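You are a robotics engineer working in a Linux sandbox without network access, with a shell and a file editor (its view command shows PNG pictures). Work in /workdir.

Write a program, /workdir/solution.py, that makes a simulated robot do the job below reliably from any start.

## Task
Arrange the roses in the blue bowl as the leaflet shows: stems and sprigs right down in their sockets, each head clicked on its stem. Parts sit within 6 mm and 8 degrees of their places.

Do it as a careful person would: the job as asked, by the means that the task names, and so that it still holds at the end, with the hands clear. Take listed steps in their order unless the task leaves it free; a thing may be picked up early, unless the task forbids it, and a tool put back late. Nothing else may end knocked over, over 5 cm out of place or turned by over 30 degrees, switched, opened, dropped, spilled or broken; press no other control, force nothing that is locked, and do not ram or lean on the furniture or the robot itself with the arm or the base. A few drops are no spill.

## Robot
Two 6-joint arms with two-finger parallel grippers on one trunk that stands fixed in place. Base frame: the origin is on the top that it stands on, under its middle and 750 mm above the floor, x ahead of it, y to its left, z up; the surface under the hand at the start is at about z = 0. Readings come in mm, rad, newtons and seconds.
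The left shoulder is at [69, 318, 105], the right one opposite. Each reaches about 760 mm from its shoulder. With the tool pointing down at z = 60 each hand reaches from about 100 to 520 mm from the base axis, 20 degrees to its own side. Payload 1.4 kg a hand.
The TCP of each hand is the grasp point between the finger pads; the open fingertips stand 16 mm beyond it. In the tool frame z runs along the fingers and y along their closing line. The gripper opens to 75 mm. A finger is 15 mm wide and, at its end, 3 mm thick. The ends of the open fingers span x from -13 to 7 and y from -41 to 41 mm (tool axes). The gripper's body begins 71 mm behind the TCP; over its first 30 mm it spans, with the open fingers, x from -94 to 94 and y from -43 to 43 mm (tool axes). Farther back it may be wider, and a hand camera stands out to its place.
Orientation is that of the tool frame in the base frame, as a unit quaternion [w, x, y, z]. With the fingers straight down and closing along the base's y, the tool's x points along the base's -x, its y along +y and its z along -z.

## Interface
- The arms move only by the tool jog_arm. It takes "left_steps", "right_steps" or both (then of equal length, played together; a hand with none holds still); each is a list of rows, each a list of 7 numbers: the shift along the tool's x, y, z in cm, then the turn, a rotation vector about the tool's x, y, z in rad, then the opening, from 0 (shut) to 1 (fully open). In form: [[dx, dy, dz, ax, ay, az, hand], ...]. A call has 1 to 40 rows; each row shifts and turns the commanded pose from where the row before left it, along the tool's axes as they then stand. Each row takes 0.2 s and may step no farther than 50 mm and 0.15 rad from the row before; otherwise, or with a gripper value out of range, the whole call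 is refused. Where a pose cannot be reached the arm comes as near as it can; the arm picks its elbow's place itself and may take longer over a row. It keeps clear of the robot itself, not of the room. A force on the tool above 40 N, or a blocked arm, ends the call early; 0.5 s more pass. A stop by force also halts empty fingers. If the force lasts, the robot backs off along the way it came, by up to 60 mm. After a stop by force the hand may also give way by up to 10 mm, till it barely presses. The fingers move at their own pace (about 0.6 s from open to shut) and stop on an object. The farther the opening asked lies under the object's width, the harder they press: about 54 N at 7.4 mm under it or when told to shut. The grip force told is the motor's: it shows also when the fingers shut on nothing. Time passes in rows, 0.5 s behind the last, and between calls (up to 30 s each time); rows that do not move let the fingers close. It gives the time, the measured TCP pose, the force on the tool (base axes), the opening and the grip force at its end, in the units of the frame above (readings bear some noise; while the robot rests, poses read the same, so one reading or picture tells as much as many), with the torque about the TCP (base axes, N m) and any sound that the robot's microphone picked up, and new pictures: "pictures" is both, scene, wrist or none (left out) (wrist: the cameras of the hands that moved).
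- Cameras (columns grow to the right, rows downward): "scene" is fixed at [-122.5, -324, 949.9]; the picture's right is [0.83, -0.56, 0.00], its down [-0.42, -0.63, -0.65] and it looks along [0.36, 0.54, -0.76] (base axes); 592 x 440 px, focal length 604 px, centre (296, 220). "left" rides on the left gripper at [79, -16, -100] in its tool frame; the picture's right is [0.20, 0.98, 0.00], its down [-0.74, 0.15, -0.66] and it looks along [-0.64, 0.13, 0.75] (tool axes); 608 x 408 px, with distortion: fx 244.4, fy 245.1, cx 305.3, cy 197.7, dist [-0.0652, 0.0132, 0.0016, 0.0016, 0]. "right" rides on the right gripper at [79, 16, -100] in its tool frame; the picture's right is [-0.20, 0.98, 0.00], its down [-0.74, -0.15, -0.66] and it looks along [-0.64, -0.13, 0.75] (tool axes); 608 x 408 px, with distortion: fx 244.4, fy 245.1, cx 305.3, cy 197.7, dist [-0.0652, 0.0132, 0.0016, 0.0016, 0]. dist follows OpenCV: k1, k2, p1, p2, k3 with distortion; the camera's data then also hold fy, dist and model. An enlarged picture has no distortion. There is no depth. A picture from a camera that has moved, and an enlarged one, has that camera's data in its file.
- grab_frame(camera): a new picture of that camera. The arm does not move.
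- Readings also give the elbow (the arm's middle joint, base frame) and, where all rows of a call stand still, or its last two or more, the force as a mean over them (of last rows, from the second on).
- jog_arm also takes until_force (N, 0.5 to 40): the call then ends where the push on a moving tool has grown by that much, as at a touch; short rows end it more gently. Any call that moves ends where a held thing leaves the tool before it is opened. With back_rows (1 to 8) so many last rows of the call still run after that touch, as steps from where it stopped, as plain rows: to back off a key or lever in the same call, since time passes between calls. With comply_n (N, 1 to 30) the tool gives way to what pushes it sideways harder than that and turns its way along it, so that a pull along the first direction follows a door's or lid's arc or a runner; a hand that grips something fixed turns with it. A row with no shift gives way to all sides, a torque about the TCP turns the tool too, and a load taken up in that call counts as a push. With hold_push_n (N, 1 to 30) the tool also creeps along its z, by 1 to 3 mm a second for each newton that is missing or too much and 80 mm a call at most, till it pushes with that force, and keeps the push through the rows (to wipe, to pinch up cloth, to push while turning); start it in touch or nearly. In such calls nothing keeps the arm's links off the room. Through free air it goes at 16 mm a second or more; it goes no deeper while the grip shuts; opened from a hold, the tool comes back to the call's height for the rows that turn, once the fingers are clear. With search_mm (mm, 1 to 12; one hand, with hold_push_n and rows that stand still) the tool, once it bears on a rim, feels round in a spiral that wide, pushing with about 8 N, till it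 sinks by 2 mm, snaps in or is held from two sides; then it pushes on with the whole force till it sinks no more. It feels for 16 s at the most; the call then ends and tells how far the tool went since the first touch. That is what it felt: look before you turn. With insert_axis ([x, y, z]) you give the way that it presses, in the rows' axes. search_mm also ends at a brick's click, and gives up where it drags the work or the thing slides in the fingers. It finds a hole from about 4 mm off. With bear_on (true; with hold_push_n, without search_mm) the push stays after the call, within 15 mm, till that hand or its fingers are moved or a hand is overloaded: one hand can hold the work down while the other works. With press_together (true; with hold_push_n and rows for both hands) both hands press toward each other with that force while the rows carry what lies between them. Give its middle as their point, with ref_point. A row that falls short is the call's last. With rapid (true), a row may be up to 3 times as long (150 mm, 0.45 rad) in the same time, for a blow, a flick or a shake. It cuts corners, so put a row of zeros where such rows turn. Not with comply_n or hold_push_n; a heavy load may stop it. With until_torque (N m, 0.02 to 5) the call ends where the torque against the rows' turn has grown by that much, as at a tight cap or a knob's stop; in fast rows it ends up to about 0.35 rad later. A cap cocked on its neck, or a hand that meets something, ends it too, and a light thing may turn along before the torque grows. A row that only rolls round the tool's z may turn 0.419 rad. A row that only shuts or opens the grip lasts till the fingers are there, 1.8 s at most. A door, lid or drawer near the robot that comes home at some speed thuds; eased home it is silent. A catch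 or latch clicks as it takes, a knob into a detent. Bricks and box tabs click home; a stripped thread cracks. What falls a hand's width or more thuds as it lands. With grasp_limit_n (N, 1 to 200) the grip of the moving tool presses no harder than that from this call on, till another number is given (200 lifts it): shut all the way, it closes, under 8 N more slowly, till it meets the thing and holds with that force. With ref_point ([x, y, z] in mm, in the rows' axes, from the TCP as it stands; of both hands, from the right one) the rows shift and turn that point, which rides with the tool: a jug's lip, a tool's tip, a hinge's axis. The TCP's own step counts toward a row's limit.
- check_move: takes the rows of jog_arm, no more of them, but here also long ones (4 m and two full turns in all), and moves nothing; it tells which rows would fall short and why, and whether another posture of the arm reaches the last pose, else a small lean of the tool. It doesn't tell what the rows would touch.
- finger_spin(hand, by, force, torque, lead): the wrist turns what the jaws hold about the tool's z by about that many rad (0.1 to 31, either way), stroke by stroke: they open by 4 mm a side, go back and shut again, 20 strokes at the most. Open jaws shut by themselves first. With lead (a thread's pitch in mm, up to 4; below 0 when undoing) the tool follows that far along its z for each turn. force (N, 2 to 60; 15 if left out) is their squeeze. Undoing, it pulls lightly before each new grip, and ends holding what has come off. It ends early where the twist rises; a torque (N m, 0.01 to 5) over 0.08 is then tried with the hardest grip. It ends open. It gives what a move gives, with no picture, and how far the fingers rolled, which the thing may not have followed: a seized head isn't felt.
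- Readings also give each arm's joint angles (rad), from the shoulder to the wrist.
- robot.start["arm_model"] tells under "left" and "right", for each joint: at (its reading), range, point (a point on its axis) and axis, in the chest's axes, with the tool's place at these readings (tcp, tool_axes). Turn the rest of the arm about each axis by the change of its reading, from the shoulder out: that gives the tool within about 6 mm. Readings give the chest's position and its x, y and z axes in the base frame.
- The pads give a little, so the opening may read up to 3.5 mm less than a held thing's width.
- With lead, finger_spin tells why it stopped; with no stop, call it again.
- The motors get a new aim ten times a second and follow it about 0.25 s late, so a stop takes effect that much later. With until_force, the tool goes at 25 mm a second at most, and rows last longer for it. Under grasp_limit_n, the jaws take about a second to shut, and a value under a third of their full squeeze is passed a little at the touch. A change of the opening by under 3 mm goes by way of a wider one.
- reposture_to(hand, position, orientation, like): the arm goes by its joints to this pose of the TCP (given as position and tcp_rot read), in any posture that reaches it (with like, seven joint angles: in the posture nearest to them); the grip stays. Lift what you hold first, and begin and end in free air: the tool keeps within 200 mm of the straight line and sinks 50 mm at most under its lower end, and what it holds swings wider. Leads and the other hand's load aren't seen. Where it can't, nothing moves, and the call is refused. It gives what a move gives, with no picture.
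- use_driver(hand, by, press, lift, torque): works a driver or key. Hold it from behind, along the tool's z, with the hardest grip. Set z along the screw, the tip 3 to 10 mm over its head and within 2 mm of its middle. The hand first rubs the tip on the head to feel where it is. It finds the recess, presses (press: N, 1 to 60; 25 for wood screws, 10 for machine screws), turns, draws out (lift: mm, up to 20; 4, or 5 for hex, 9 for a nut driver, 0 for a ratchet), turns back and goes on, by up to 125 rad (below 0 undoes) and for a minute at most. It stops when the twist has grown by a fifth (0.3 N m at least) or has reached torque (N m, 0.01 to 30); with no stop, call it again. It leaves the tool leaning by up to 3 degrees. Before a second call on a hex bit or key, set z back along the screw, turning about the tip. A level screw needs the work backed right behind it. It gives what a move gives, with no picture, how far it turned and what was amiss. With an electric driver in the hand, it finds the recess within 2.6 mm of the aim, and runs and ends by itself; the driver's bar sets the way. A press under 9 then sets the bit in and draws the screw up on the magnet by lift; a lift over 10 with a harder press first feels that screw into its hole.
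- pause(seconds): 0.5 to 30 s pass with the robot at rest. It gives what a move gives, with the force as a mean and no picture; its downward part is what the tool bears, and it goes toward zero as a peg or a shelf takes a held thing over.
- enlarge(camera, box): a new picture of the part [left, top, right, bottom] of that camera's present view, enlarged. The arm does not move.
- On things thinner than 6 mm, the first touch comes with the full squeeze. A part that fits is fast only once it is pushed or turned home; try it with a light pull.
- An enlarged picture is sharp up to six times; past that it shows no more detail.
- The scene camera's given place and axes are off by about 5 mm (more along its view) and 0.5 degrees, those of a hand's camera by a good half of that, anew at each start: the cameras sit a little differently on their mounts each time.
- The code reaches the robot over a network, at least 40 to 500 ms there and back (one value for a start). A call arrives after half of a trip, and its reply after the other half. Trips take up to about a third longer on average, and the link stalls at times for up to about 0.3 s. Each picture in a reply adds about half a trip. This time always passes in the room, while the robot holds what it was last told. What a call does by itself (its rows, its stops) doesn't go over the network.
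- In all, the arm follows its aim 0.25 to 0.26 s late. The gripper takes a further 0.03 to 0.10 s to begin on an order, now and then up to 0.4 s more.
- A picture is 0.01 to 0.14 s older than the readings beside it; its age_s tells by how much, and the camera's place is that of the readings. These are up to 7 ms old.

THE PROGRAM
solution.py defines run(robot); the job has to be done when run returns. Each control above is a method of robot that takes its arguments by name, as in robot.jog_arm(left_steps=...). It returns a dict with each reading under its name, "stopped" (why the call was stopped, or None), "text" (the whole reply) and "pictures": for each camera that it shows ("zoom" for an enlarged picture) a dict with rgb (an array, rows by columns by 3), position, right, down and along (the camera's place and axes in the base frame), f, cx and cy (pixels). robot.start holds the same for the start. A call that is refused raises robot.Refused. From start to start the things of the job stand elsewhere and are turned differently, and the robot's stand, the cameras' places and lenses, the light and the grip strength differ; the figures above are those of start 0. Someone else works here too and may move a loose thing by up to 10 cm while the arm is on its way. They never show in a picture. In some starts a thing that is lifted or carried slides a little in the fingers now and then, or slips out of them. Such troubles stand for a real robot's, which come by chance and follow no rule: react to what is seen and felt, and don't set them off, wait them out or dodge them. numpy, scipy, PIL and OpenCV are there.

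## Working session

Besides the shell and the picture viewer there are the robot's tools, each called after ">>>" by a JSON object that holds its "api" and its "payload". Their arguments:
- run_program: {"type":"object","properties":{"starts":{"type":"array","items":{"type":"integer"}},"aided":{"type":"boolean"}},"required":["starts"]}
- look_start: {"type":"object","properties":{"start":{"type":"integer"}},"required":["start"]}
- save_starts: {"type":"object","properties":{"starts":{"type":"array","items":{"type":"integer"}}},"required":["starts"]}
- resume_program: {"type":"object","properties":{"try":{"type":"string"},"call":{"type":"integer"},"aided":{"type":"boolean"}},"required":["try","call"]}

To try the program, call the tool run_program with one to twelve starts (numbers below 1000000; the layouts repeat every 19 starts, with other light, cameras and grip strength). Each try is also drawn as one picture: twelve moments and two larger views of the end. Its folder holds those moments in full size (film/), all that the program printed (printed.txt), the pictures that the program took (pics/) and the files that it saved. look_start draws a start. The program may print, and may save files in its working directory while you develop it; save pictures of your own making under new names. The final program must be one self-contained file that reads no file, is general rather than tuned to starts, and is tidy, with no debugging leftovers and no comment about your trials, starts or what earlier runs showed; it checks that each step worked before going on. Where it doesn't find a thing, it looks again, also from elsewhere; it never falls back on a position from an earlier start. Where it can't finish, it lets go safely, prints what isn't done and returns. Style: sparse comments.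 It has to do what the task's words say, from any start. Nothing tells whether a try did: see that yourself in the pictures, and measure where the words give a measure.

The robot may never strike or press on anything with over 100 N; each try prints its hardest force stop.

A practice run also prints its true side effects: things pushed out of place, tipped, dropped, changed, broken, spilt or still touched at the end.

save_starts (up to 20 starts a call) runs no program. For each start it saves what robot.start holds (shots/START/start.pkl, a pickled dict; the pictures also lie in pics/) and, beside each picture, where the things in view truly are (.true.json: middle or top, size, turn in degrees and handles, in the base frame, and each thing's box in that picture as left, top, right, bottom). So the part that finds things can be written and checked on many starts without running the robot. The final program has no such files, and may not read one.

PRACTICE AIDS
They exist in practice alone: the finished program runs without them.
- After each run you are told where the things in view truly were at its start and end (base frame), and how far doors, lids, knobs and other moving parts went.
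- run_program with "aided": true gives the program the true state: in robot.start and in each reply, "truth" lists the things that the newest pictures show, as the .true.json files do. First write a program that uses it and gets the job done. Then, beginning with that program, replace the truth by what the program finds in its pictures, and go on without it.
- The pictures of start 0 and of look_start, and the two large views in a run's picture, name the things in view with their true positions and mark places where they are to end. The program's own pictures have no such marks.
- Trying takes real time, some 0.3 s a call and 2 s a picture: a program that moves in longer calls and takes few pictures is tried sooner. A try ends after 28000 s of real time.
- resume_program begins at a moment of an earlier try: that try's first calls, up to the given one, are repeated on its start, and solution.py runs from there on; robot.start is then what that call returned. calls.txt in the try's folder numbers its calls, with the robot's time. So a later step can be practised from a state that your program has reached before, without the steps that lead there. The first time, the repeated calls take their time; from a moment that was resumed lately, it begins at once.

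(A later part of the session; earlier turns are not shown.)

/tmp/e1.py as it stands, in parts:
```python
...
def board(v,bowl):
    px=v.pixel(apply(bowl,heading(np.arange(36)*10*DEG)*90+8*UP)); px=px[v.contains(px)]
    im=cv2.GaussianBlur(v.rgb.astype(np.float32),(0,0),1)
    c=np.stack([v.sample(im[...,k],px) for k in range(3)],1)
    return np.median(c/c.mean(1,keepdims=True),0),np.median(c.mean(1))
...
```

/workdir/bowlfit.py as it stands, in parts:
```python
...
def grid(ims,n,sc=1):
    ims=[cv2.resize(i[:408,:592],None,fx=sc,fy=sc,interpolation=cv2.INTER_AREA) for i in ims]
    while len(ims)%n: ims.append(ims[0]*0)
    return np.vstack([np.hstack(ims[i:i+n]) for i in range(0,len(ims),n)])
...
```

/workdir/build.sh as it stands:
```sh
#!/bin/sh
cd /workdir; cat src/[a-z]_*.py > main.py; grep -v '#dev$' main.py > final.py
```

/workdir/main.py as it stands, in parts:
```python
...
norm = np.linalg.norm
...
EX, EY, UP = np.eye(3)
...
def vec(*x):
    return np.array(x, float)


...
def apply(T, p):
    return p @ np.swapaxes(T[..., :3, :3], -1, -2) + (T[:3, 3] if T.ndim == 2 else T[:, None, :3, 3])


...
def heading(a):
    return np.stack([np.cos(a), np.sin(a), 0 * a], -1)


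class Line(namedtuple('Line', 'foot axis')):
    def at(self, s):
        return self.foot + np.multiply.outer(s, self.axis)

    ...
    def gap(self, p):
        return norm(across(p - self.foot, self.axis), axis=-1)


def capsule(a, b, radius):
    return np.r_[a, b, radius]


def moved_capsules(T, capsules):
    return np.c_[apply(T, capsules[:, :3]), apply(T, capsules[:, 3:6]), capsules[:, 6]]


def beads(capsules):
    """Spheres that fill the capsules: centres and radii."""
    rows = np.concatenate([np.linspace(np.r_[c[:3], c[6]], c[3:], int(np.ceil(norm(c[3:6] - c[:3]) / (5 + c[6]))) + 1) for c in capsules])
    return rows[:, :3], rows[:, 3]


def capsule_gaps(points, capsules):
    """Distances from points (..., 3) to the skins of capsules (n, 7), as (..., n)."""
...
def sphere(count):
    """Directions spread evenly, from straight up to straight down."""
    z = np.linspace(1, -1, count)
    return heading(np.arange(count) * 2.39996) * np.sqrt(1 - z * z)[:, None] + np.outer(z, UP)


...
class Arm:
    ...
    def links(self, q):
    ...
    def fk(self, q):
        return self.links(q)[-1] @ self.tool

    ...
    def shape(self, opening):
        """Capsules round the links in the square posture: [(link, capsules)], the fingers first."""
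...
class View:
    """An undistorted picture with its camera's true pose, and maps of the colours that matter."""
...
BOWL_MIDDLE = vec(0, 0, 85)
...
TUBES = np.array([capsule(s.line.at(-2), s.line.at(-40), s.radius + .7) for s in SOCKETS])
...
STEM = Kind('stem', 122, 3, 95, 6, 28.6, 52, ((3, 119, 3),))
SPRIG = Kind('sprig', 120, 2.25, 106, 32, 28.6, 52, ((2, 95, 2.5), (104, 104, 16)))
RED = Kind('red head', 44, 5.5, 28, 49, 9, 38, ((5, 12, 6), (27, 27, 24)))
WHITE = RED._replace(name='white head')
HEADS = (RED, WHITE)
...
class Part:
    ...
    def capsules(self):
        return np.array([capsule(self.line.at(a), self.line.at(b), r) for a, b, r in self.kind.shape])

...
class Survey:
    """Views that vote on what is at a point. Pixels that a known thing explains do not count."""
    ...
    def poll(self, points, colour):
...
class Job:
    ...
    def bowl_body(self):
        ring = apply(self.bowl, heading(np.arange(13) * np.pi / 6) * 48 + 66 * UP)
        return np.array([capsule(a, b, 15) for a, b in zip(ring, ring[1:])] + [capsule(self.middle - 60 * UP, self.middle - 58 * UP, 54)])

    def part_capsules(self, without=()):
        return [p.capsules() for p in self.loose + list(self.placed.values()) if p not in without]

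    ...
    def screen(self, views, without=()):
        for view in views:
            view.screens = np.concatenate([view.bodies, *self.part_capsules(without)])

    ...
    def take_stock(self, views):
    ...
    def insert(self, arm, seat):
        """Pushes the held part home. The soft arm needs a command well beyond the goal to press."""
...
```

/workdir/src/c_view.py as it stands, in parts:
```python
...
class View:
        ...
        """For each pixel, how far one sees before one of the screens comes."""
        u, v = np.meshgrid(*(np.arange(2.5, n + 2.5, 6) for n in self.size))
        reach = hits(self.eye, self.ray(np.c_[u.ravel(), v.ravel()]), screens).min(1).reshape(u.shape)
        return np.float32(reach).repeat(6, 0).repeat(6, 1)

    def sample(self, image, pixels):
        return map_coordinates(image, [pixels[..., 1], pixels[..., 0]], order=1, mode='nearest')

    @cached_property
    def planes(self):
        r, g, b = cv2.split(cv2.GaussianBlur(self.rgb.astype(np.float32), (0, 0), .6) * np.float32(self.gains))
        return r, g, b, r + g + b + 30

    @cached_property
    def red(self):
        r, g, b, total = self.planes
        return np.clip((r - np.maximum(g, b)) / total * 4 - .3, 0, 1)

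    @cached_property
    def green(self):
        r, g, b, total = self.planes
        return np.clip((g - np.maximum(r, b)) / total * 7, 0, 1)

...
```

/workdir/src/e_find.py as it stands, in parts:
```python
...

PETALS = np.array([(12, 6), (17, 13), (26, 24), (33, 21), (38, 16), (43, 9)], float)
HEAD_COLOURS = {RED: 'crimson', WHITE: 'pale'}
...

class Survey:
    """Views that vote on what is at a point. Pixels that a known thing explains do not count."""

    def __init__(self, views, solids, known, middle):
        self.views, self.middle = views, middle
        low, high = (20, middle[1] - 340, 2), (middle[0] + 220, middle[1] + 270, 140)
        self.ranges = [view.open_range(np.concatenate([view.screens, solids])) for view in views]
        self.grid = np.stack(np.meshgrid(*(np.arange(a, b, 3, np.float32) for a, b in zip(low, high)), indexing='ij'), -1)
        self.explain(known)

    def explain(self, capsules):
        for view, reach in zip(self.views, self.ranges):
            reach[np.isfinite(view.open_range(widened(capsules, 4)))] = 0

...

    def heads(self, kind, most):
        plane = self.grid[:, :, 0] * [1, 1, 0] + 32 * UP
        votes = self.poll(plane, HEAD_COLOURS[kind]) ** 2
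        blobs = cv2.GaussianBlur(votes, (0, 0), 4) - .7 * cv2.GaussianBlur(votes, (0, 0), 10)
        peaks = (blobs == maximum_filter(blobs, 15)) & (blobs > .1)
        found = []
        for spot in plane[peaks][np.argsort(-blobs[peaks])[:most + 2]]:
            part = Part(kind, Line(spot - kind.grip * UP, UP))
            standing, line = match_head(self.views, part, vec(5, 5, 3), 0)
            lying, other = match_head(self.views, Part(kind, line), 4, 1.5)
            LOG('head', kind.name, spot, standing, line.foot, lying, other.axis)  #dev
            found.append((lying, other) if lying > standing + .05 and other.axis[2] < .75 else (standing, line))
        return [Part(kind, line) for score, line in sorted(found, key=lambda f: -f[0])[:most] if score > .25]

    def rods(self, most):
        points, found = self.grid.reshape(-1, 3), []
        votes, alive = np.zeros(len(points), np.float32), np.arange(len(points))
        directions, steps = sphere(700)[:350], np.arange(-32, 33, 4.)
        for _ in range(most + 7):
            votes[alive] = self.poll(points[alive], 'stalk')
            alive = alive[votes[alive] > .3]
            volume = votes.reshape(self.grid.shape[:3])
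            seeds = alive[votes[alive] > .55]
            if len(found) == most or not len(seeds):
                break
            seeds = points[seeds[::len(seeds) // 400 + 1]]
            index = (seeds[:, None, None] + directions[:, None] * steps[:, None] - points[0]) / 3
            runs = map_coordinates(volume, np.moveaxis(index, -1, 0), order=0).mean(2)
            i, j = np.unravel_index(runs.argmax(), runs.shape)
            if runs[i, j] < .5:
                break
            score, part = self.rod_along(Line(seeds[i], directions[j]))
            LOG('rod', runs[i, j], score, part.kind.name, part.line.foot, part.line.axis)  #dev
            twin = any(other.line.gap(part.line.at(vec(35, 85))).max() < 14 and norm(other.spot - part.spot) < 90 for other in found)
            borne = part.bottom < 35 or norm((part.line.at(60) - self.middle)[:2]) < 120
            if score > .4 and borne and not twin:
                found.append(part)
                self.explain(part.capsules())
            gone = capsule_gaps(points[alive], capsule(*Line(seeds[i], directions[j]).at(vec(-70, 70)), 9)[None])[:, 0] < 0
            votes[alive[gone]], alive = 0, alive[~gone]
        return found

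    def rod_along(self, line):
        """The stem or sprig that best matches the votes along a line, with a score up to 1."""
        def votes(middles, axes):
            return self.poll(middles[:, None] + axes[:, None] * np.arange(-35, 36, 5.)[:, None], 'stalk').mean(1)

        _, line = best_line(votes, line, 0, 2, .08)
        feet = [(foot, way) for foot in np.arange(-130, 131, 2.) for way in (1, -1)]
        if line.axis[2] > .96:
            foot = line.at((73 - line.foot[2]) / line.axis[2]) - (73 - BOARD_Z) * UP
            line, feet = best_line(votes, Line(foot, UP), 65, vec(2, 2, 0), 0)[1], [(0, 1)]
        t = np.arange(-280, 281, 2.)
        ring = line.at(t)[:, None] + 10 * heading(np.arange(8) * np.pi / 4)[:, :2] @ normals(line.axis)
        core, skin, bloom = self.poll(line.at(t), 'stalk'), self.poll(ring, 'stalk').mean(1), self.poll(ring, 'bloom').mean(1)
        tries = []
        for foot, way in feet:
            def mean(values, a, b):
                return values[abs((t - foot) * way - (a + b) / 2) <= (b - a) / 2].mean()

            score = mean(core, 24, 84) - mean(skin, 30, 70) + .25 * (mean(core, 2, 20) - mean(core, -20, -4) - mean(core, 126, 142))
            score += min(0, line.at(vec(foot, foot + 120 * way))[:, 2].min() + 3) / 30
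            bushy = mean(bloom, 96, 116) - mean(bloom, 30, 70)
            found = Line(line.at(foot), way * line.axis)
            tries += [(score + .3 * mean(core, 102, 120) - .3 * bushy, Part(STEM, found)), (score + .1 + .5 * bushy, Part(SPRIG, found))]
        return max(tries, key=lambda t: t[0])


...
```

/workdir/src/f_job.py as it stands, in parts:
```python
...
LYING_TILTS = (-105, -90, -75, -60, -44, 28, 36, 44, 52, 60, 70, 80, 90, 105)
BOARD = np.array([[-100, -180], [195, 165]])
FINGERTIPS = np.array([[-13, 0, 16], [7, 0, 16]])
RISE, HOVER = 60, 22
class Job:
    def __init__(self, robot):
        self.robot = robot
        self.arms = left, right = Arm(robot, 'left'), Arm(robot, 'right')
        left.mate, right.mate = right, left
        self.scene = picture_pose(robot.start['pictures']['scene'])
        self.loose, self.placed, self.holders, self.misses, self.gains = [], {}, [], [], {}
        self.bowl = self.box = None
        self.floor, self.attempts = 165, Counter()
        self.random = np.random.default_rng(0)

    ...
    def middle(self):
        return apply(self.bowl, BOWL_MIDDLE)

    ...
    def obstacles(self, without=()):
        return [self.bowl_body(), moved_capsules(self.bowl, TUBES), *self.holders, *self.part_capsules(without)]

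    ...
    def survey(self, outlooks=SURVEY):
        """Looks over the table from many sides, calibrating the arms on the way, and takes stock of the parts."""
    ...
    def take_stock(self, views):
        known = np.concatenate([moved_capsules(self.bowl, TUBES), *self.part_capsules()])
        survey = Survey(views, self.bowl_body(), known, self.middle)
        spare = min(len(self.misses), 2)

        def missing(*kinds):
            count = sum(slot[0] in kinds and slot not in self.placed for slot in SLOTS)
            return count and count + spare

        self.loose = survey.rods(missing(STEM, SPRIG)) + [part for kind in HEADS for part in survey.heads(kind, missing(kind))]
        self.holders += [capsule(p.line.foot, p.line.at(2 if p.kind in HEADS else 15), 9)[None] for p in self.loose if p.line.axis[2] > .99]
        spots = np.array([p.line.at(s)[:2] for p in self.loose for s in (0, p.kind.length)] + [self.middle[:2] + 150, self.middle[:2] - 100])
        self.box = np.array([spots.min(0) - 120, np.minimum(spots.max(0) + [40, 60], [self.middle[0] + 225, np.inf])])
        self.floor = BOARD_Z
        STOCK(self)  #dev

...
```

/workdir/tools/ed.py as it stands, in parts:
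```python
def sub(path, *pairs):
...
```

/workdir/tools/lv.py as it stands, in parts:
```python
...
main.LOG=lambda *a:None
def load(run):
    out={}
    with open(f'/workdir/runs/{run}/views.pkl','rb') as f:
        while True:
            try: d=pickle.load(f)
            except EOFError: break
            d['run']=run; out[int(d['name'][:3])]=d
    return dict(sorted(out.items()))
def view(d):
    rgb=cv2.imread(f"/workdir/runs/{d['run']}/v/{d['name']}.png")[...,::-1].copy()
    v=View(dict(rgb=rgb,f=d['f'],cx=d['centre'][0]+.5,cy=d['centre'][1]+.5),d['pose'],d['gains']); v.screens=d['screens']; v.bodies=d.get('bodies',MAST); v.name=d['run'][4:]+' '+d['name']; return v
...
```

View /tmp/a.png

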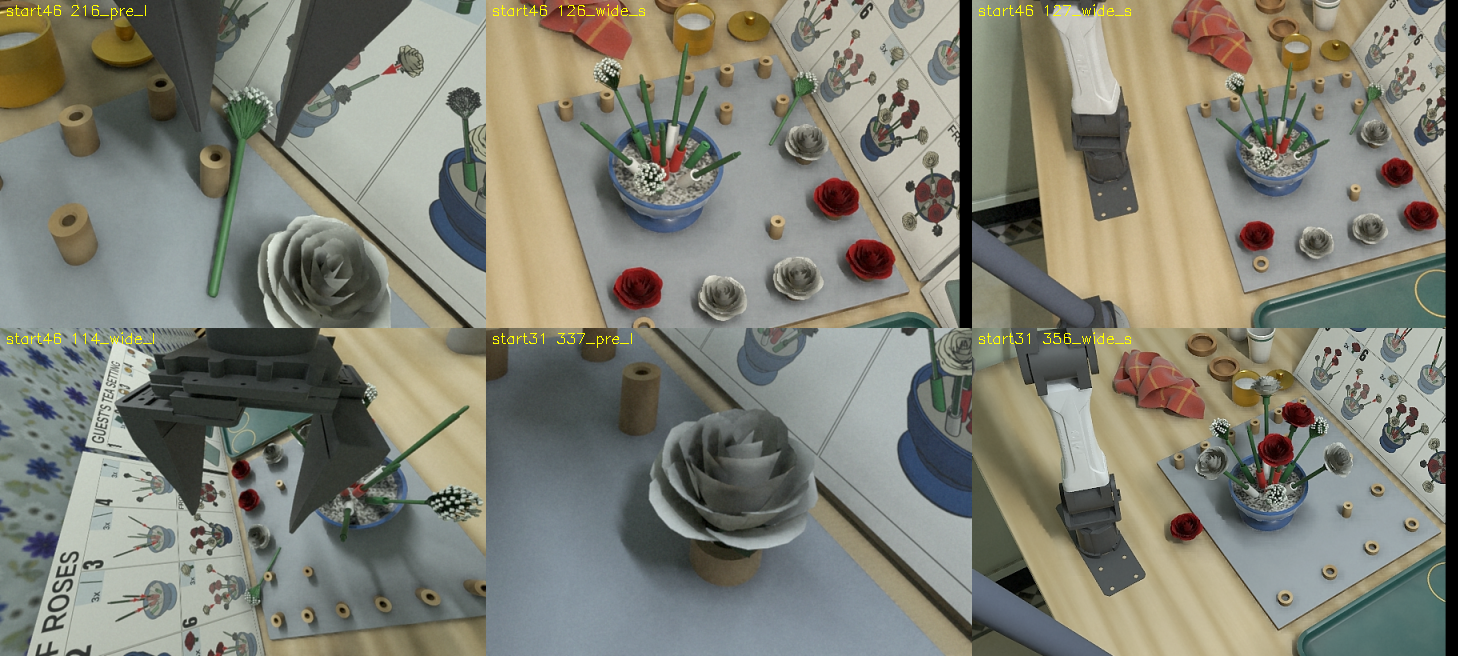

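```bash
cd /workdir && cat > /tmp/p.py <<'E'
import sys,pickle; sys.path.insert(0,'/workdir')
import harness,main
from main import *
main.LOG=lambda *a:None
j=pickle.load(open('runs/013_start31/job404.pkl','rb')); a=j.arms[0]
q0,q1=vec(0.09,-0.71,0.92,1.25,0.72,1.34),vec(0.11,-0.69,1.15,1.02,0.72,1.37)
print(a.pivots)
for u in np.linspace(0,1,7):
    q=q0+u*(q1-q0); sh=a.shape(73); L=a.links(q); out=[]
    for link,c in sh[:4]:
        ce,r=beads(c); P=apply(L[link],ce)
        g=capsule_gaps(P,sh[5][1])-r[:,None]; g2=capsule_gaps(P,moved_capsules(L[1],sh[4][1]))[:,0]-r
        i=g.min(1).argmin(); out.append('%s %s|%.0f'%(g.min(0).round(),P[i].round(),g2.min()))
    print(round(u,2),a.fk(q)[:3,3].round(),out[:2])
E
python3 /tmp/p.py; grep -h "robot's body" runs/01*/out.txt | cut -c1-20,90-400 | awk '!s[substr($0,length($0)-60)]++' | head
```

```text
[[ 60.1  300.    64.  ]
 [ 80.09 300.   104.9 ]
 [ 80.06 300.   368.95]
 [325.05 300.   428.93]
 [399.06 300.   428.93]
 [434.37 300.   428.93]]
0.0 [182. 233.  86.] ['[79. 46. 18.] [126. 252. 135.]|18', '[72. 48. 20.] [132. 359. 116.]|17']
0.17 [182. 234.  76.] ['[74. 42. 16.] [127. 253. 125.]|15', '[67. 40. 21.] [132. 359. 106.]|17']
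0.33 [182. 234.  66.] ['[69. 38. 14.] [127. 253. 115.]|13', '[61. 33. 21.] [133. 360.  96.]|18']
0.5 [182. 234.  56.] ['[64. 32. 13.] [126. 253. 105.]|11', '[56. 26. 21.] [132. 360.  86.]|19']
0.67 [181. 235.  46.] ['[58. 27. 12.] [126. 254.  95.]|11', '[52. 19. 21.] [131. 361.  76.]|17']
0.83 [180. 235.  36.] ['[54. 21. 11.] [124. 254.  85.]|12', '[47. 14. 20.] [130. 361.  66.]|16']
1.0 [178. 235.  26.] ['[48. 15. 10.] [123. 254.  76.]|15', '[44.  8. 19.] [128. 361.  57.]|15']
[1720 2440s cpu155]  17, 18, 19, 20, 21, 22, 23, 24, 25, 26, 27, 28, 29, 30, 31, 32, 33, 35, 36, 37, 38, 39, 40 (row 9: the arm would meet the robot's body; short by 2.0 mm and 0.105 rad; another posture of the arm reaches the last pose) [-2.05 -0.8   1.12  0.95 -0.98  0.76] [ 0.52 -0.53  0.47  1.34  0.91 -0.31]
[412 704s cpu50] cheuld meet the robot's body; short by 10.0 mm and 0.0 rad; another posture of the arm reaches the last pose) [ 0.09 -0.71  0.92  1.25  0.72  1.34] [ 0.11 -0.69  1.15  1.02  0.72  1.37]
[469 804s cpu66] cheuld meet the robot's body; short by 9.0 mm and 0.0 rad; another posture of the arm reaches the last pose) [ 0.09 -0.71  0.92  1.26  0.72  1.35] [ 0.11 -0.69  1.15  1.02  0.72  1.37]
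[526 918s cpu88] cheuld meet the robot's body; short by 8.0 mm and 0.0 rad; another posture of the arm reaches the last pose) [ 0.09 -0.71  0.91  1.26  0.72  1.35] [ 0.11 -0.69  1.15  1.02  0.72  1.36]
[585 1036s cpu113] cwould meet the robot's body; short by 5.0 mm and 0.0 rad; another posture of the arm reaches the last pose) [ 0.09 -0.71  0.91  1.26  0.72  1.34] [ 0.13 -0.67  1.14  1.03  0.72  1.39]
[644 1150s cpu130] cwould meet the robot's body; short by 5.0 mm and 0.0 rad; another posture of the arm reaches the last pose) [ 0.09 -0.71  0.91  1.26  0.72  1.34] [ 0.12 -0.68  1.14  1.03  0.72  1.38]
[703 1261s cpu146] cwould meet the robot's body; short by 8.0 mm and 0.0 rad; another posture of the arm reaches the last pose) [ 0.09 -0.72  0.91  1.26  0.72  1.34] [ 0.12 -0.69  1.14  1.04  0.72  1.39]
[763 1382s cpu164] cwould meet the robot's body; short by 9.0 mm and 0.0 rad; another posture of the arm reaches the last pose) [ 0.09 -0.72  0.92  1.25  0.72  1.34] [ 0.13 -0.69  1.14  1.04  0.72  1.4 ]
[822 1498s cpu182] cwould meet the robot's body; short by 9.0 mm and 0.0 rad; another posture of the arm reaches the last pose) [ 0.08 -0.72  0.91  1.25  0.72  1.33] [ 0.13 -0.69  1.14  1.04  0.72  1.4 ]
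```

```bash
cd /workdir && cp -r src src_013 && cat tools/ed.py && cat > tools/bench.py <<'E'
"""offline take_stock on saved first surveys: bench.py RUNDIR..."""
import sys; sys.path.insert(0,'/workdir/tools')
from lv import *
import json,time,glob,os
def first(run,nth=0):
    D=load(run); groups=[[]]
    for d in D.values():
        if 'wide' in d['name']:
            if groups[-1] and groups[-1][-1]['name'].endswith('_s') and not d['name'].endswith('_s'): groups.append([])
            groups[-1].append(d)
    g=groups[nth]; vs=[view(d) for d in g]
    j=Job.__new__(Job); j.bowl=g[-1]['bowl']; j.home=apply(j.bowl,BOWL_MIDDLE); j.loose=[]; j.holders=[]; j.misses=[]
    j.placed={({k.name:k for k in (STEM,SPRIG,RED,WHITE)}[a],b):p for (a,b),p in g[-1]['placed'].items()}
    j.screen(vs); return j,vs
def truth(run):
    n=int(run.split('start')[-1]); T=json.load(open('/workdir/shots/%d/pics/000_scene.true.json'%(n%19)))['things']
    T=[(dict(zip(('rose stem','green sprig','red rose head','white rose head'),(STEM,SPRIG,RED,WHITE))).get(t['name']),np.array(t['centre'])) for t in T if 'centre' in t]
    return [t for t in T if t[0]]
if __name__=='__main__':
    main.STOCK=lambda j:None
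    for run in sys.argv[1:]:
        run=os.path.basename(run); t=time.process_time(); j,vs=first(run); j.take_stock(vs); T=truth(run)
        F=[(p,p.line.at(p.kind.length/2)) for p in j.loose]
        off=np.median([min((c2-c for k,c in T if k is p.kind),key=norm) for p,c2 in F],axis=0); s=[]
        for p,c2 in F:
            m=[i for i,(k,c) in enumerate(T) if k is p.kind and norm(c2-off-c)<12]
            if m: T.pop(m[0])
            else: s.append('extra %s %s%s'%(p.kind.name,(c2-off).round(),p.line.axis))
            if m and not p.upright: s.append('(lying %s %s %s)'%(p.kind.name,p.line.foot.round(),p.line.axis))
        print(run,'%.0fs'%(time.process_time()-t),len(j.holders),s,['missing %s %s'%(k.name,c) for k,c in T],flush=True)
E
cat > /tmp/p.py <<'E'
import sys; sys.path.insert(0,'/workdir/tools')
from bench import *
def tan(self):
    r,g,b,total=self.planes
    return np.clip(np.minimum(r-g,g-b)/total*30-.3,0,1)
View.tan=property(tan)
rows=[]
for run,n in (('013_start46',0),('013_start39',0),('013_start31',1)):
    j,vs=first(run,n); S=Survey(vs,j.bowl_body(),np.concatenate([moved_capsules(j.bowl,TUBES),*j.part_capsules()]),j.middle)
    rows.append(np.hstack([S.poll(S.grid[:,:,0]*[1,1,0]+z*UP,'tan')[::-1,::-1][:165] for z in (8,14,22,28,34)]))
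cv2.imwrite('/tmp/a.png',cv2.resize(np.vstack(rows)*255,None,fx=1.6,fy=1.6))
E
python3 /tmp/p.py
```

```text
def sub(path, *pairs):
    path='/workdir/'+path
    s=open(path).read()
    for a,b in zip(pairs[::2],pairs[1::2]):
        if isinstance(a,tuple):
            assert s.count(a[0])==1,(path,a,s.count(a[0])); i=s.index(a[0]); j=s.index(a[1],i) if a[1] else len(s); s=s[:i]+b+s[j:]
        else:
            assert s.count(a)==1,(path,a,s.count(a)); s=s.replace(a,b)
    open(path,'w').write(s)[ WARN:0@7.583] global loadsave.cpp:1063 imwrite_ Unsupported depth image for selected encoder is fallbacked to CV_8U.
```

View /tmp/a.png

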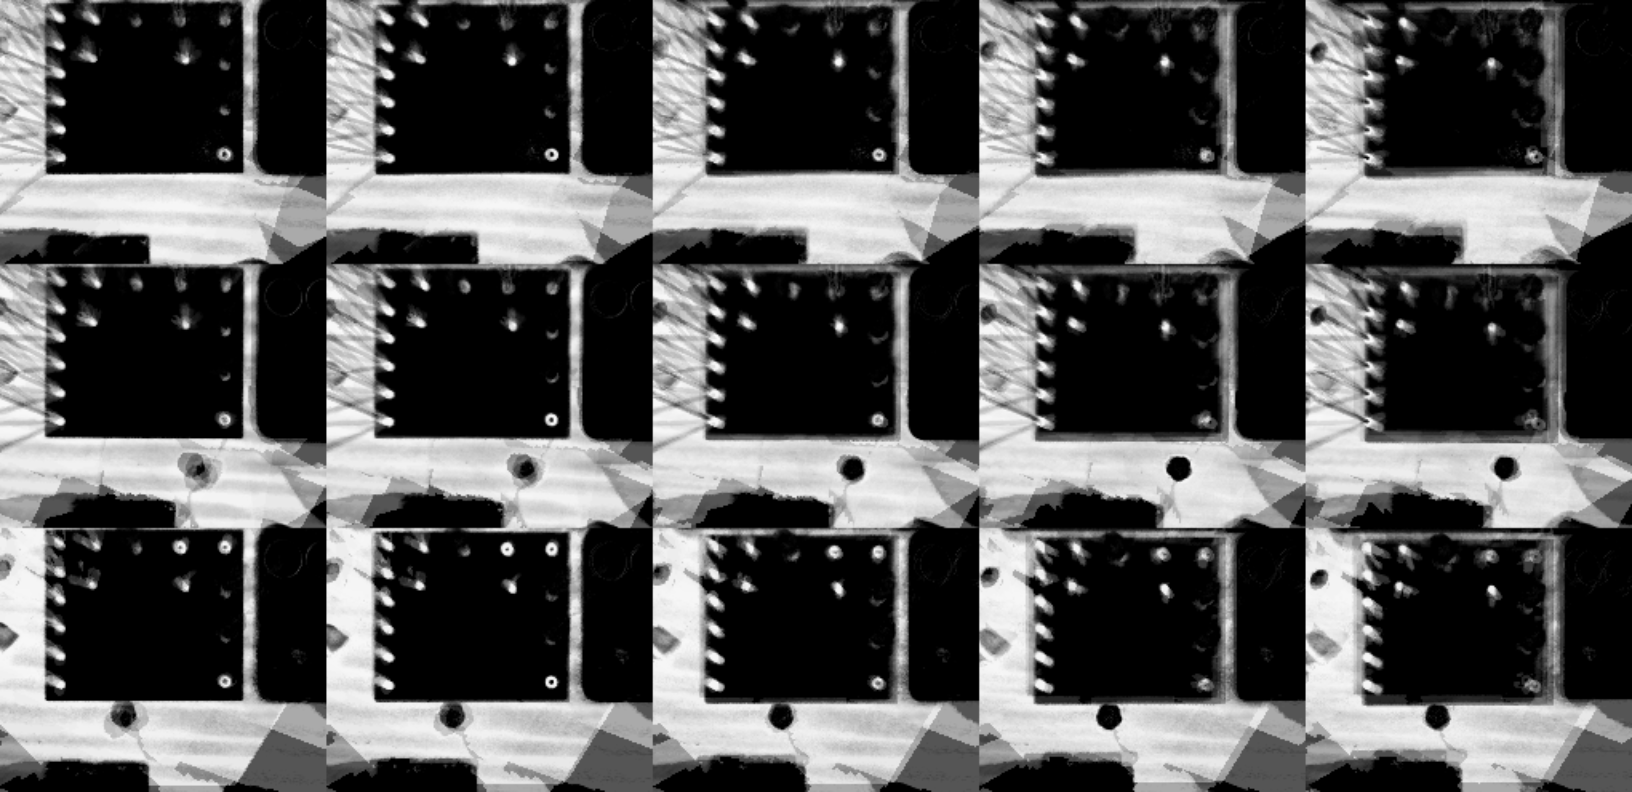

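```bash
cd /workdir && cat > /tmp/e.py <<'E'
import sys; sys.path.insert(0,'/workdir/tools')
from ed import sub
sub('src/c_view.py',
'''    @cached_property
    def stalk(self):''','''    @cached_property
    def wood(self):
        r, g, b, total = self.planes
        return np.clip(np.minimum(r - g, g - b) / total * 30 - .3, 0, 1)

    @cached_property
    def stalk(self):''')
sub('src/e_find.py',
'''        self.explain(known)
''','''        self.plane = self.grid[:, :, 0] * [1, 1, 0]
        self.explain(known)
''',
('''    def heads(self, kind, most):''','''            part = Part(kind, Line(spot'''),
'''    def blobs(self, votes, size, least):
        """The places on the plane where votes stand out in a patch, the strongest first."""
        blobs = cv2.GaussianBlur(votes, (0, 0), size) - .7 * cv2.GaussianBlur(votes, (0, 0), 2.5 * size)
        peaks = (blobs == maximum_filter(blobs, 4 * size - 1)) & (blobs > least)
        return self.plane[peaks][np.argsort(-blobs[peaks])]

    def holders(self):
        """Capsules round the wooden tubes and rings on the board."""
        votes = self.poll(self.plane + 14 * UP, 'wood')
        spots = self.blobs(votes * (cv2.GaussianBlur(votes, (0, 0), 5) < .42), 2, .33)
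        tall = self.poll(spots[:, None] + 29 * UP + 3 * sphere(12), 'wood').mean(1) > .62
        LOG('holders', np.c_[spots[:, :2] - self.middle[:2], self.poll(spots[:, None] + 29 * UP + 3 * sphere(12), 'wood').mean(1) * 100].round().astype(int).tolist())  #dev
        return np.c_[spots, spots + np.outer(np.where(tall, 25, 8), UP), np.full(len(spots), 10)]

    def heads(self, kind, most):
        found = []
        for spot in self.blobs(self.poll(self.plane + 32 * UP, HEAD_COLOURS[kind]) ** 2, 4, .1)[:most + 2] + 32 * UP:
''',
('''    def rods(self, most):''','''    def rod_along'''),
'''    def rods(self, most):
        """Stems and sprigs. Upright ones are sought first, then those that lie any way."""
        points, found = self.grid.reshape(-1, 3), []
        votes, steps = self.poll(points, 'stalk'), np.arange(-32, 33, 4.)
        alive = np.flatnonzero(votes > .3)
        for directions, least in ((UP[None], .36), (sphere(700)[:350], .5)):
            for _ in range(most + 4):
                seeds = points[alive[votes[alive] > least]]
                if len(found) == most or not len(seeds):
                    break
                seeds = seeds[::len(seeds) * len(directions) // 140000 + 1]
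                index = (seeds[:, None, None] + directions[:, None] * steps[:, None] - points[0]) / 3
                runs = map_coordinates(votes.reshape(self.grid.shape[:3]), np.moveaxis(index, -1, 0), order=0).mean(2)
                i, j = np.unravel_index(runs.argmax(), runs.shape)
                if runs[i, j] < least:
                    break
                line = Line(seeds[i], directions[j])
                score, part = self.rod_along(line)
                LOG('rod', runs[i, j], score, part.kind.name, part.line.foot, part.line.axis)  #dev
                twin = any(other.line.gap(part.line.at(vec(35, 85))).max() < 14 and norm(other.spot - part.spot) < 90 for other in found)
                borne = part.bottom < 35 or norm((part.line.at(60) - self.middle)[:2]) < 120
                if score > .4 and borne and not twin:
                    found.append(part)
                    self.explain(part.capsules())
                    votes[alive] = self.poll(points[alive], 'stalk')
                gone = capsule_gaps(points[alive], capsule(*line.at(vec(-70, 70)), 9)[None])[:, 0] < 0
                votes[alive[gone]], alive = 0, alive[~gone]
        return found

''')
sub('src/f_job.py',
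('''        self.loose = survey.rods(''','''        spots = np.array('''),
'''        self.holders = survey.holders()
        self.loose = survey.rods(missing(STEM, SPRIG)) + [part for kind in HEADS for part in survey.heads(kind, missing(kind))]
''',
'self.loose, self.placed, self.holders, self.misses, self.gains = [], {}, [], [], {}','self.loose, self.placed, self.holders, self.misses, self.gains = [], {}, np.zeros((0, 7)), [], {}',
'*self.holders, *self.part','self.holders, *self.part')
E
python3 /tmp/e.py && ./build.sh && cat > /tmp/p.py <<'E'
import sys; sys.path.insert(0,'/workdir/tools')
from bench import *
main.LOG=print
for run,n in (('013_start46',0),('013_start39',0),('013_start31',1),('013_start28',0),('011_start21',0)):
    j,vs=first(run,n); S=Survey(vs,j.bowl_body(),np.concatenate([moved_capsules(j.bowl,TUBES),*j.part_capsules()]),j.middle); S.holders()
E
python3 /tmp/p.py; ls -d runs/01[13]_* | xargs -n 4 -P 2 python3 tools/bench.py 2>&1 | cut -c1-260
```

```text
holders [[-24, 155, 68], [81, 155, 76], [30, 155, 69], [-75, 155, 62], [183, 155, 87], [132, 155, 73], [108, -76, 80], [183, 92, 90], [111, 98, 82], [-48, -196, 72], [-9, -196, 62], [126, -196, 60], [219, -34, 15], [-69, -154, 80], [30, -196, 61], [219, -124, 22], [219, 146, 11], [219, 86, 8]]
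holders [[-74, 155, 75], [-23, 155, 76], [82, 155, 78], [31, 155, 73], [136, 155, 69], [112, 95, 83], [184, 89, 86], [106, -79, 87], [-71, -151, 62], [187, 155, 63], [121, -199, 51], [-35, -196, 53], [-5, -196, 54], [37, -196, 48], [220, 101, 10]]
holders [[-22, 155, 96], [-76, 155, 96], [179, -70, 61], [134, 155, 94], [32, 155, 95], [83, 155, 95], [179, -151, 49], [107, -76, 95], [113, 95, 92], [185, 155, 94], [182, 89, 95], [17, -196, 71], [-70, -151, 68], [-31, -193, 70], [131, -196, 74], [218, -94, 10], [218, -40, 10], [95, -196, 64], [218, 143, 9], [218, -169, 8], [218, 98, 7], [-73, -193, 45]]
holders [[-74, 155, 65], [-23, 155, 67], [82, 155, 76], [133, 155, 78], [31, 155, 62], [-71, -151, 61], [181, 89, 86], [-26, -196, 34], [70, -196, 37], [175, -70, 28], [112, 98, 80], [184, 155, 62], [169, -196, 59], [106, -79, 74], [220, 98, 21], [-80, -196, 17], [175, -151, 2], [112, -196, 35]]
Traceback (most recent call last):
  File "/workdir/tools/bench.py", line 22, in <module>
    run=os.path.basename(run); t=time.process_time(); j,vs=first(run); j.take_stock(vs); T=truth(run)
                                                           ~~~~~^^^^^
  File "/workdir/tools/bench.py", line 6, in first
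    D=load(run); groups=[[]]
  File "/workdir/tools/lv.py", line 9, in load
    try: d=pickle.load(f)
           ~~~~~~~~~~~^^^
TypeError: Kind.__new__() missing 1 required positional argument: 'shape'
Traceback (most recent call last):
  File "/workdir/tools/bench.py", line 22, in <module>
    run=os.path.basename(run); t=time.process_time(); j,vs=first(run); j.take_stock(vs); T=truth(run)
                                                           ~~~~~^^^^^
  File "/workdir/tools/bench.py", line 6, in first
    D=load(run); groups=[[]]
  File "/workdir/tools/lv.py", line 9, in load
    try: d=pickle.load(f)
           ~~~~~~~~~~~^^^
TypeError: Kind.__new__() missing 1 required positional argument: 'shape'
013_start39 15s 15 [] []
013_start28 16s 18 [] []
013_start29 16s 20 [] []
013_start42 16s 16 ['(lying red head [207.  98.   6.] [-0.84  0.1   0.53])'] []
013_start30 17s 18 [] []
013_start46 21s 18 ['(lying sprig [471. 249.  14.] [ 0.74  0.67 -0.02])'] []
013_start31 12s 18 [] []Traceback (most recent call last):
  File "/tmp/p.py", line 5, in <module>
    j,vs=first(run,n); S=Survey(vs,j.bowl_body(),np.concatenate([moved_capsules(j.bowl,TUBES),*j.part_capsules()]),j.middle); S.holders()
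         ~~~~~^^^^^^^
  File "/workdir/tools/bench.py", line 6, in first
    D=load(run); groups=[[]]
  File "/workdir/tools/lv.py", line 9, in load
    try: d=pickle.load(f)
           ~~~~~~~~~~~^^^
TypeError: Kind.__new__() missing 1 required positional argument: 'shape'
```

```bash
cd /workdir && cat > /tmp/e.py <<'E'
import sys; sys.path.insert(0,'/workdir/tools')
from ed import sub
sub('tools/lv.py','''def load(run):''','''Kind.__new__.__defaults__=(None,)
def load(run):''')
E
python3 /tmp/e.py; cat > /tmp/p.py <<'E'
import sys; sys.path.insert(0,'/workdir/tools')
from bench import *
for run,n in (('013_start46',0),('013_start39',0),('013_start31',1),('013_start28',0),('013_start30',1),('013_start29',2)):
    j,vs=first(run,n); S=Survey(vs,j.bowl_body(),np.concatenate([moved_capsules(j.bowl,TUBES),*j.part_capsules()]),j.middle); h=S.holders()[:,:3]
    h=h[(abs(h[:,1]-j.middle[1])<175)&(h[:,0]-j.middle[0]<200)]
    ring=heading(np.arange(12)*np.pi/6)
    f=[S.poll(h[:,None]+z*UP+r*ring,'wood').mean(1) for z,r in ((29,4),(15,0),(15,9))]
    print(run,' '.join('(%d,%d: %d %d %d)'%(*(p-j.middle)[:2],*(100*x)) for p,x in zip(h,np.array(f).T)))
E
python3 /tmp/p.py;  ls -d runs/011_* | xargs -n 4 -P 2 python3 tools/bench.py 2>&1 | cut -c1-260 | tail -12
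```

```text
013_start46 (-24,154: 76 96 68) (80,154: 84 88 72) (29,154: 78 97 69) (-75,154: 75 87 70) (182,154: 85 97 62) (131,154: 77 97 58) (107,-76: 82 96 57) (182,91: 90 88 53) (110,97: 83 90 53) (-69,-154: 71 0 83)
013_start39 (-74,154: 81 97 70) (-23,154: 82 89 68) (81,154: 83 88 70) (30,154: 81 88 67) (135,154: 76 92 68) (111,94: 86 91 54) (183,88: 84 97 59) (105,-79: 87 94 47) (-71,-151: 63 10 92) (186,154: 69 82 56)
013_start31 (-22,155: 96 96 69) (-76,155: 95 95 71) (178,-69: 52 36 91) (133,155: 94 93 64) (31,155: 95 96 65) (82,155: 94 95 64) (178,-151: 42 42 89) (106,-75: 93 95 54) (112,95: 90 95 49) (184,155: 93 94 58) (181,89: 94 95 50) (-70,-151: 69 0 94)
013_start28 (-74,154: 72 95 67) (-23,154: 74 94 66) (81,154: 79 88 70) (132,154: 81 95 67) (30,154: 73 89 66) (-71,-151: 56 25 94) (180,88: 87 96 52) (174,-70: 25 79 54) (111,97: 77 87 53) (183,154: 70 87 50) (105,-79: 73 77 38) (174,-151: 1 59 41)
013_start30 (179,-45: 48 54 93) (179,38: 36 54 84) (176,-129: 55 24 89) (182,113: 94 94 56) (113,122: 86 93 55)
013_start29 (-75,155: 90 95 69) (29,155: 94 96 68) (134,155: 90 86 65) (80,155: 93 94 56) (107,-78: 94 95 56) (185,155: 77 96 56) (-24,155: 96 84 62) (182,89: 88 96 54) (110,98: 79 95 50) (-69,-150: 56 9 90)
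011_start23 13s 17 ['(lying red head [219. 108.   4.] [-0.84  0.21  0.5 ])'] []
011_start19 14s 17 [] []
011_start24 10s 19 ['extra white head [539. -81.  31.][ 0.6  -0.59  0.54]'] ['missing white head [330.  54.  30.]']
011_start20 11s 16 [] []
011_start25 10s 15 ['extra white head [488. -28.  31.][ 0.66 -0.54  0.52]'] ['missing white head [446. 270.  30.]']
011_start21 10s 18 ['extra stem [502. 412.  69.][0. 0. 1.]'] []
011_start27 11s 11 ['extra stem [517. 303.  42.][-0.52 -0.64  0.56]', 'extra white head [537. -77.  32.][ 0.64 -0.55  0.53]'] ['missing sprig [508. 289.  16.]', 'missing white head [413.  54.  30.]']
011_start22 11s 11 [] []
```

```bash
cd /workdir && cat > /tmp/e.py <<'E'
import sys; sys.path.insert(0,'/workdir/tools')
from ed import sub
sub('src/e_find.py',
('''        spots = self.blobs(votes * (cv2''','''    def heads('''),
'''        spots = self.blobs(votes * (cv2.GaussianBlur(votes, (0, 0), 5) < .42), 2, .33)
        spots = spots[on_board(spots - self.middle, 5)]
        tall = self.poll(spots[:, None] + np.outer([15, 29], UP), 'wood').min(1) > .66
        return np.c_[spots, spots + np.outer(np.where(tall, 25, 8), UP), np.full(len(spots), 10)]

''',
'''class Survey:''','''def on_board(points, margin):
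    """Which points, counted from the bowl's middle, lie that far inside the board's edge."""
    return np.all((points[..., :2] > BOARD[0] + margin) & (points[..., :2] < BOARD[1] - margin), axis=-1)


class Survey:''',
'''PETALS = np''','''BOARD = np.array([[-110, -190], [207, 175]])
PETALS = np''')
sub('src/f_job.py','''BOARD = np.array([[-100, -180], [195, 165]])
''','')
E
python3 /tmp/e.py; ./build.sh; cat > /tmp/p.py <<'E'
import sys; sys.path.insert(0,'/workdir/tools')
from bench import *
main.LOG=print
rows=[]
for run in ('011_start24','011_start25','011_start27','013_start30'):
    j,vs=first(run); S=Survey(vs,j.bowl_body(),np.concatenate([moved_capsules(j.bowl,TUBES),*j.part_capsules()]),j.middle); print(run,len(vs),[v.gains for v in vs[::5]]); S.heads(WHITE,3)
    rows.append(S.poll(S.plane+32*UP,'pale')[::-1,::-1][:150])
cv2.imwrite('/tmp/a.png',np.uint8(cv2.resize(np.hstack(rows)*255,None,fx=1.8,fy=1.8)))
E
python3 /tmp/p.py | cut -c1-150
```

```text
011_start24 13 [array([1.02, 0.98, 1.  ], dtype=float32), array([1.02, 0.99, 0.99], dtype=float32), array([1.02, 0.99, 0.99], dtype=float32)]
head white head [ 554.   -122.23   32.  ] 0.1768715430685252 [ 568.12 -114.87   -3.11] 0.20741074946296215 [ 0.81 -0.24  0.53]
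head white head [512.   234.77  32.  ] 0.4393862621140588 [511.1  230.21  10.44] 0.3903048936586575 [-0.63 -0.57  0.52]
head white head [554.     0.77  32.  ] 0.2600137675105195 [550.43  14.91   0.17] 0.2182874254474649 [ 0.78 -0.32  0.55]
head white head [554.   -62.23  32.  ] 0.2882312606498711 [563.99 -74.13   2.84] 0.3499490800062123 [ 0.6  -0.59  0.54]
head white head [431.    66.77  32.  ] 0.5304640896948638 [427.29  64.86  12.39] 0.42198289936604916 [-0.26  0.01  0.97]
011_start25 13 [array([1.07, 0.97, 0.96], dtype=float32), array([1.04, 0.98, 0.99], dtype=float32), array([1.04, 0.98, 0.99], dtype=float32)]
head white head [365.  107.1  32. ] 0.6030018788440458 [357.52 109.7   10.2 ] 0.5116398354534732 [-0.21  0.07  0.98]
head white head [443.  275.1  32. ] 0.4249736675547041 [440.02 275.1    8.98] 0.3490034186018692 [-0.68 -0.51  0.53]
head white head [275.  107.1  32. ] 0.6208850721705634 [274.92 109.14   9.92] 0.48189921138919667 [-0.04 -0.06  1.  ]
head white head [482.   44.1  32. ] 0.273755094231171 [483.22  58.18  -0.56] 0.25069477913713534 [ 0.72 -0.45  0.52]
head white head [482.  -33.9  32. ] 0.3600904620927974 [488.74 -25.94   7.19] 0.4272710480957039 [ 0.66 -0.54  0.52]
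011_start27 13 [array([1.01, 0.98, 1.02], dtype=float32), array([1.02, 0.98, 1.  ], dtype=float32), array([1.02, 0.98, 1.  ], dtype=float32)]
head white head [497.   212.52  32.  ] 0.4096872933015866 [489.   205.64   8.63] 0.36745971983672365 [-0.77 -0.34  0.54]
head white head [530.   -24.48  32.  ] 0.240727344039713 [530.81 -11.33  -0.32] 0.25199397382314903 [ 0.76 -0.34  0.56]
head white head [ 530.   -147.48   32.  ] 0.1680682761571978 [ 547.35 -155.07   -2.49] 0.15032962146888434 [ 0.69 -0.49  0.53]
head white head [530.   -87.48  32.  ] 0.36765223019702575 [539.78 -95.42   5.19] 0.4316308418988851 [ 0.64 -0.55  0.53]
head white head [329.    47.52  32.  ] 0.5110726162418723 [323.63  41.    10.85] 0.41514295453101735 [0.63 0.57 0.52]
013_start30 13 [array([1.  , 0.99, 1.02], dtype=float32), array([1.02, 0.98, 1.  ], dtype=float32), array([1.02, 0.98, 1.  ], dtype=float32)]
head white head [326.    39.82  32.  ] 0.7245900683452958 [322.08  42.02  11.04] 0.5828729711303592 [0. 0. 1.]
head white head [494.   207.82  32.  ] 0.42551678109912605 [487.5  207.49   9.08] 0.38604082705127934 [-0.84 -0.14  0.52]
head white head [407.    51.82  32.  ] 0.6162829661662296 [401.72  57.1   10.28] 0.564066461380263 [-0.7   0.47  0.54]
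head white head [530.   -20.18  32.  ] 0.27240316835349715 [523.62 -10.82   3.45] 0.2988623915584802 [ 0.75 -0.34  0.57]
head white head [530.   -74.18  32.  ] 0.3300193794329001 [539.22 -95.46   5.05] 0.4061950084764216 [ 0.65 -0.56  0.52]
```

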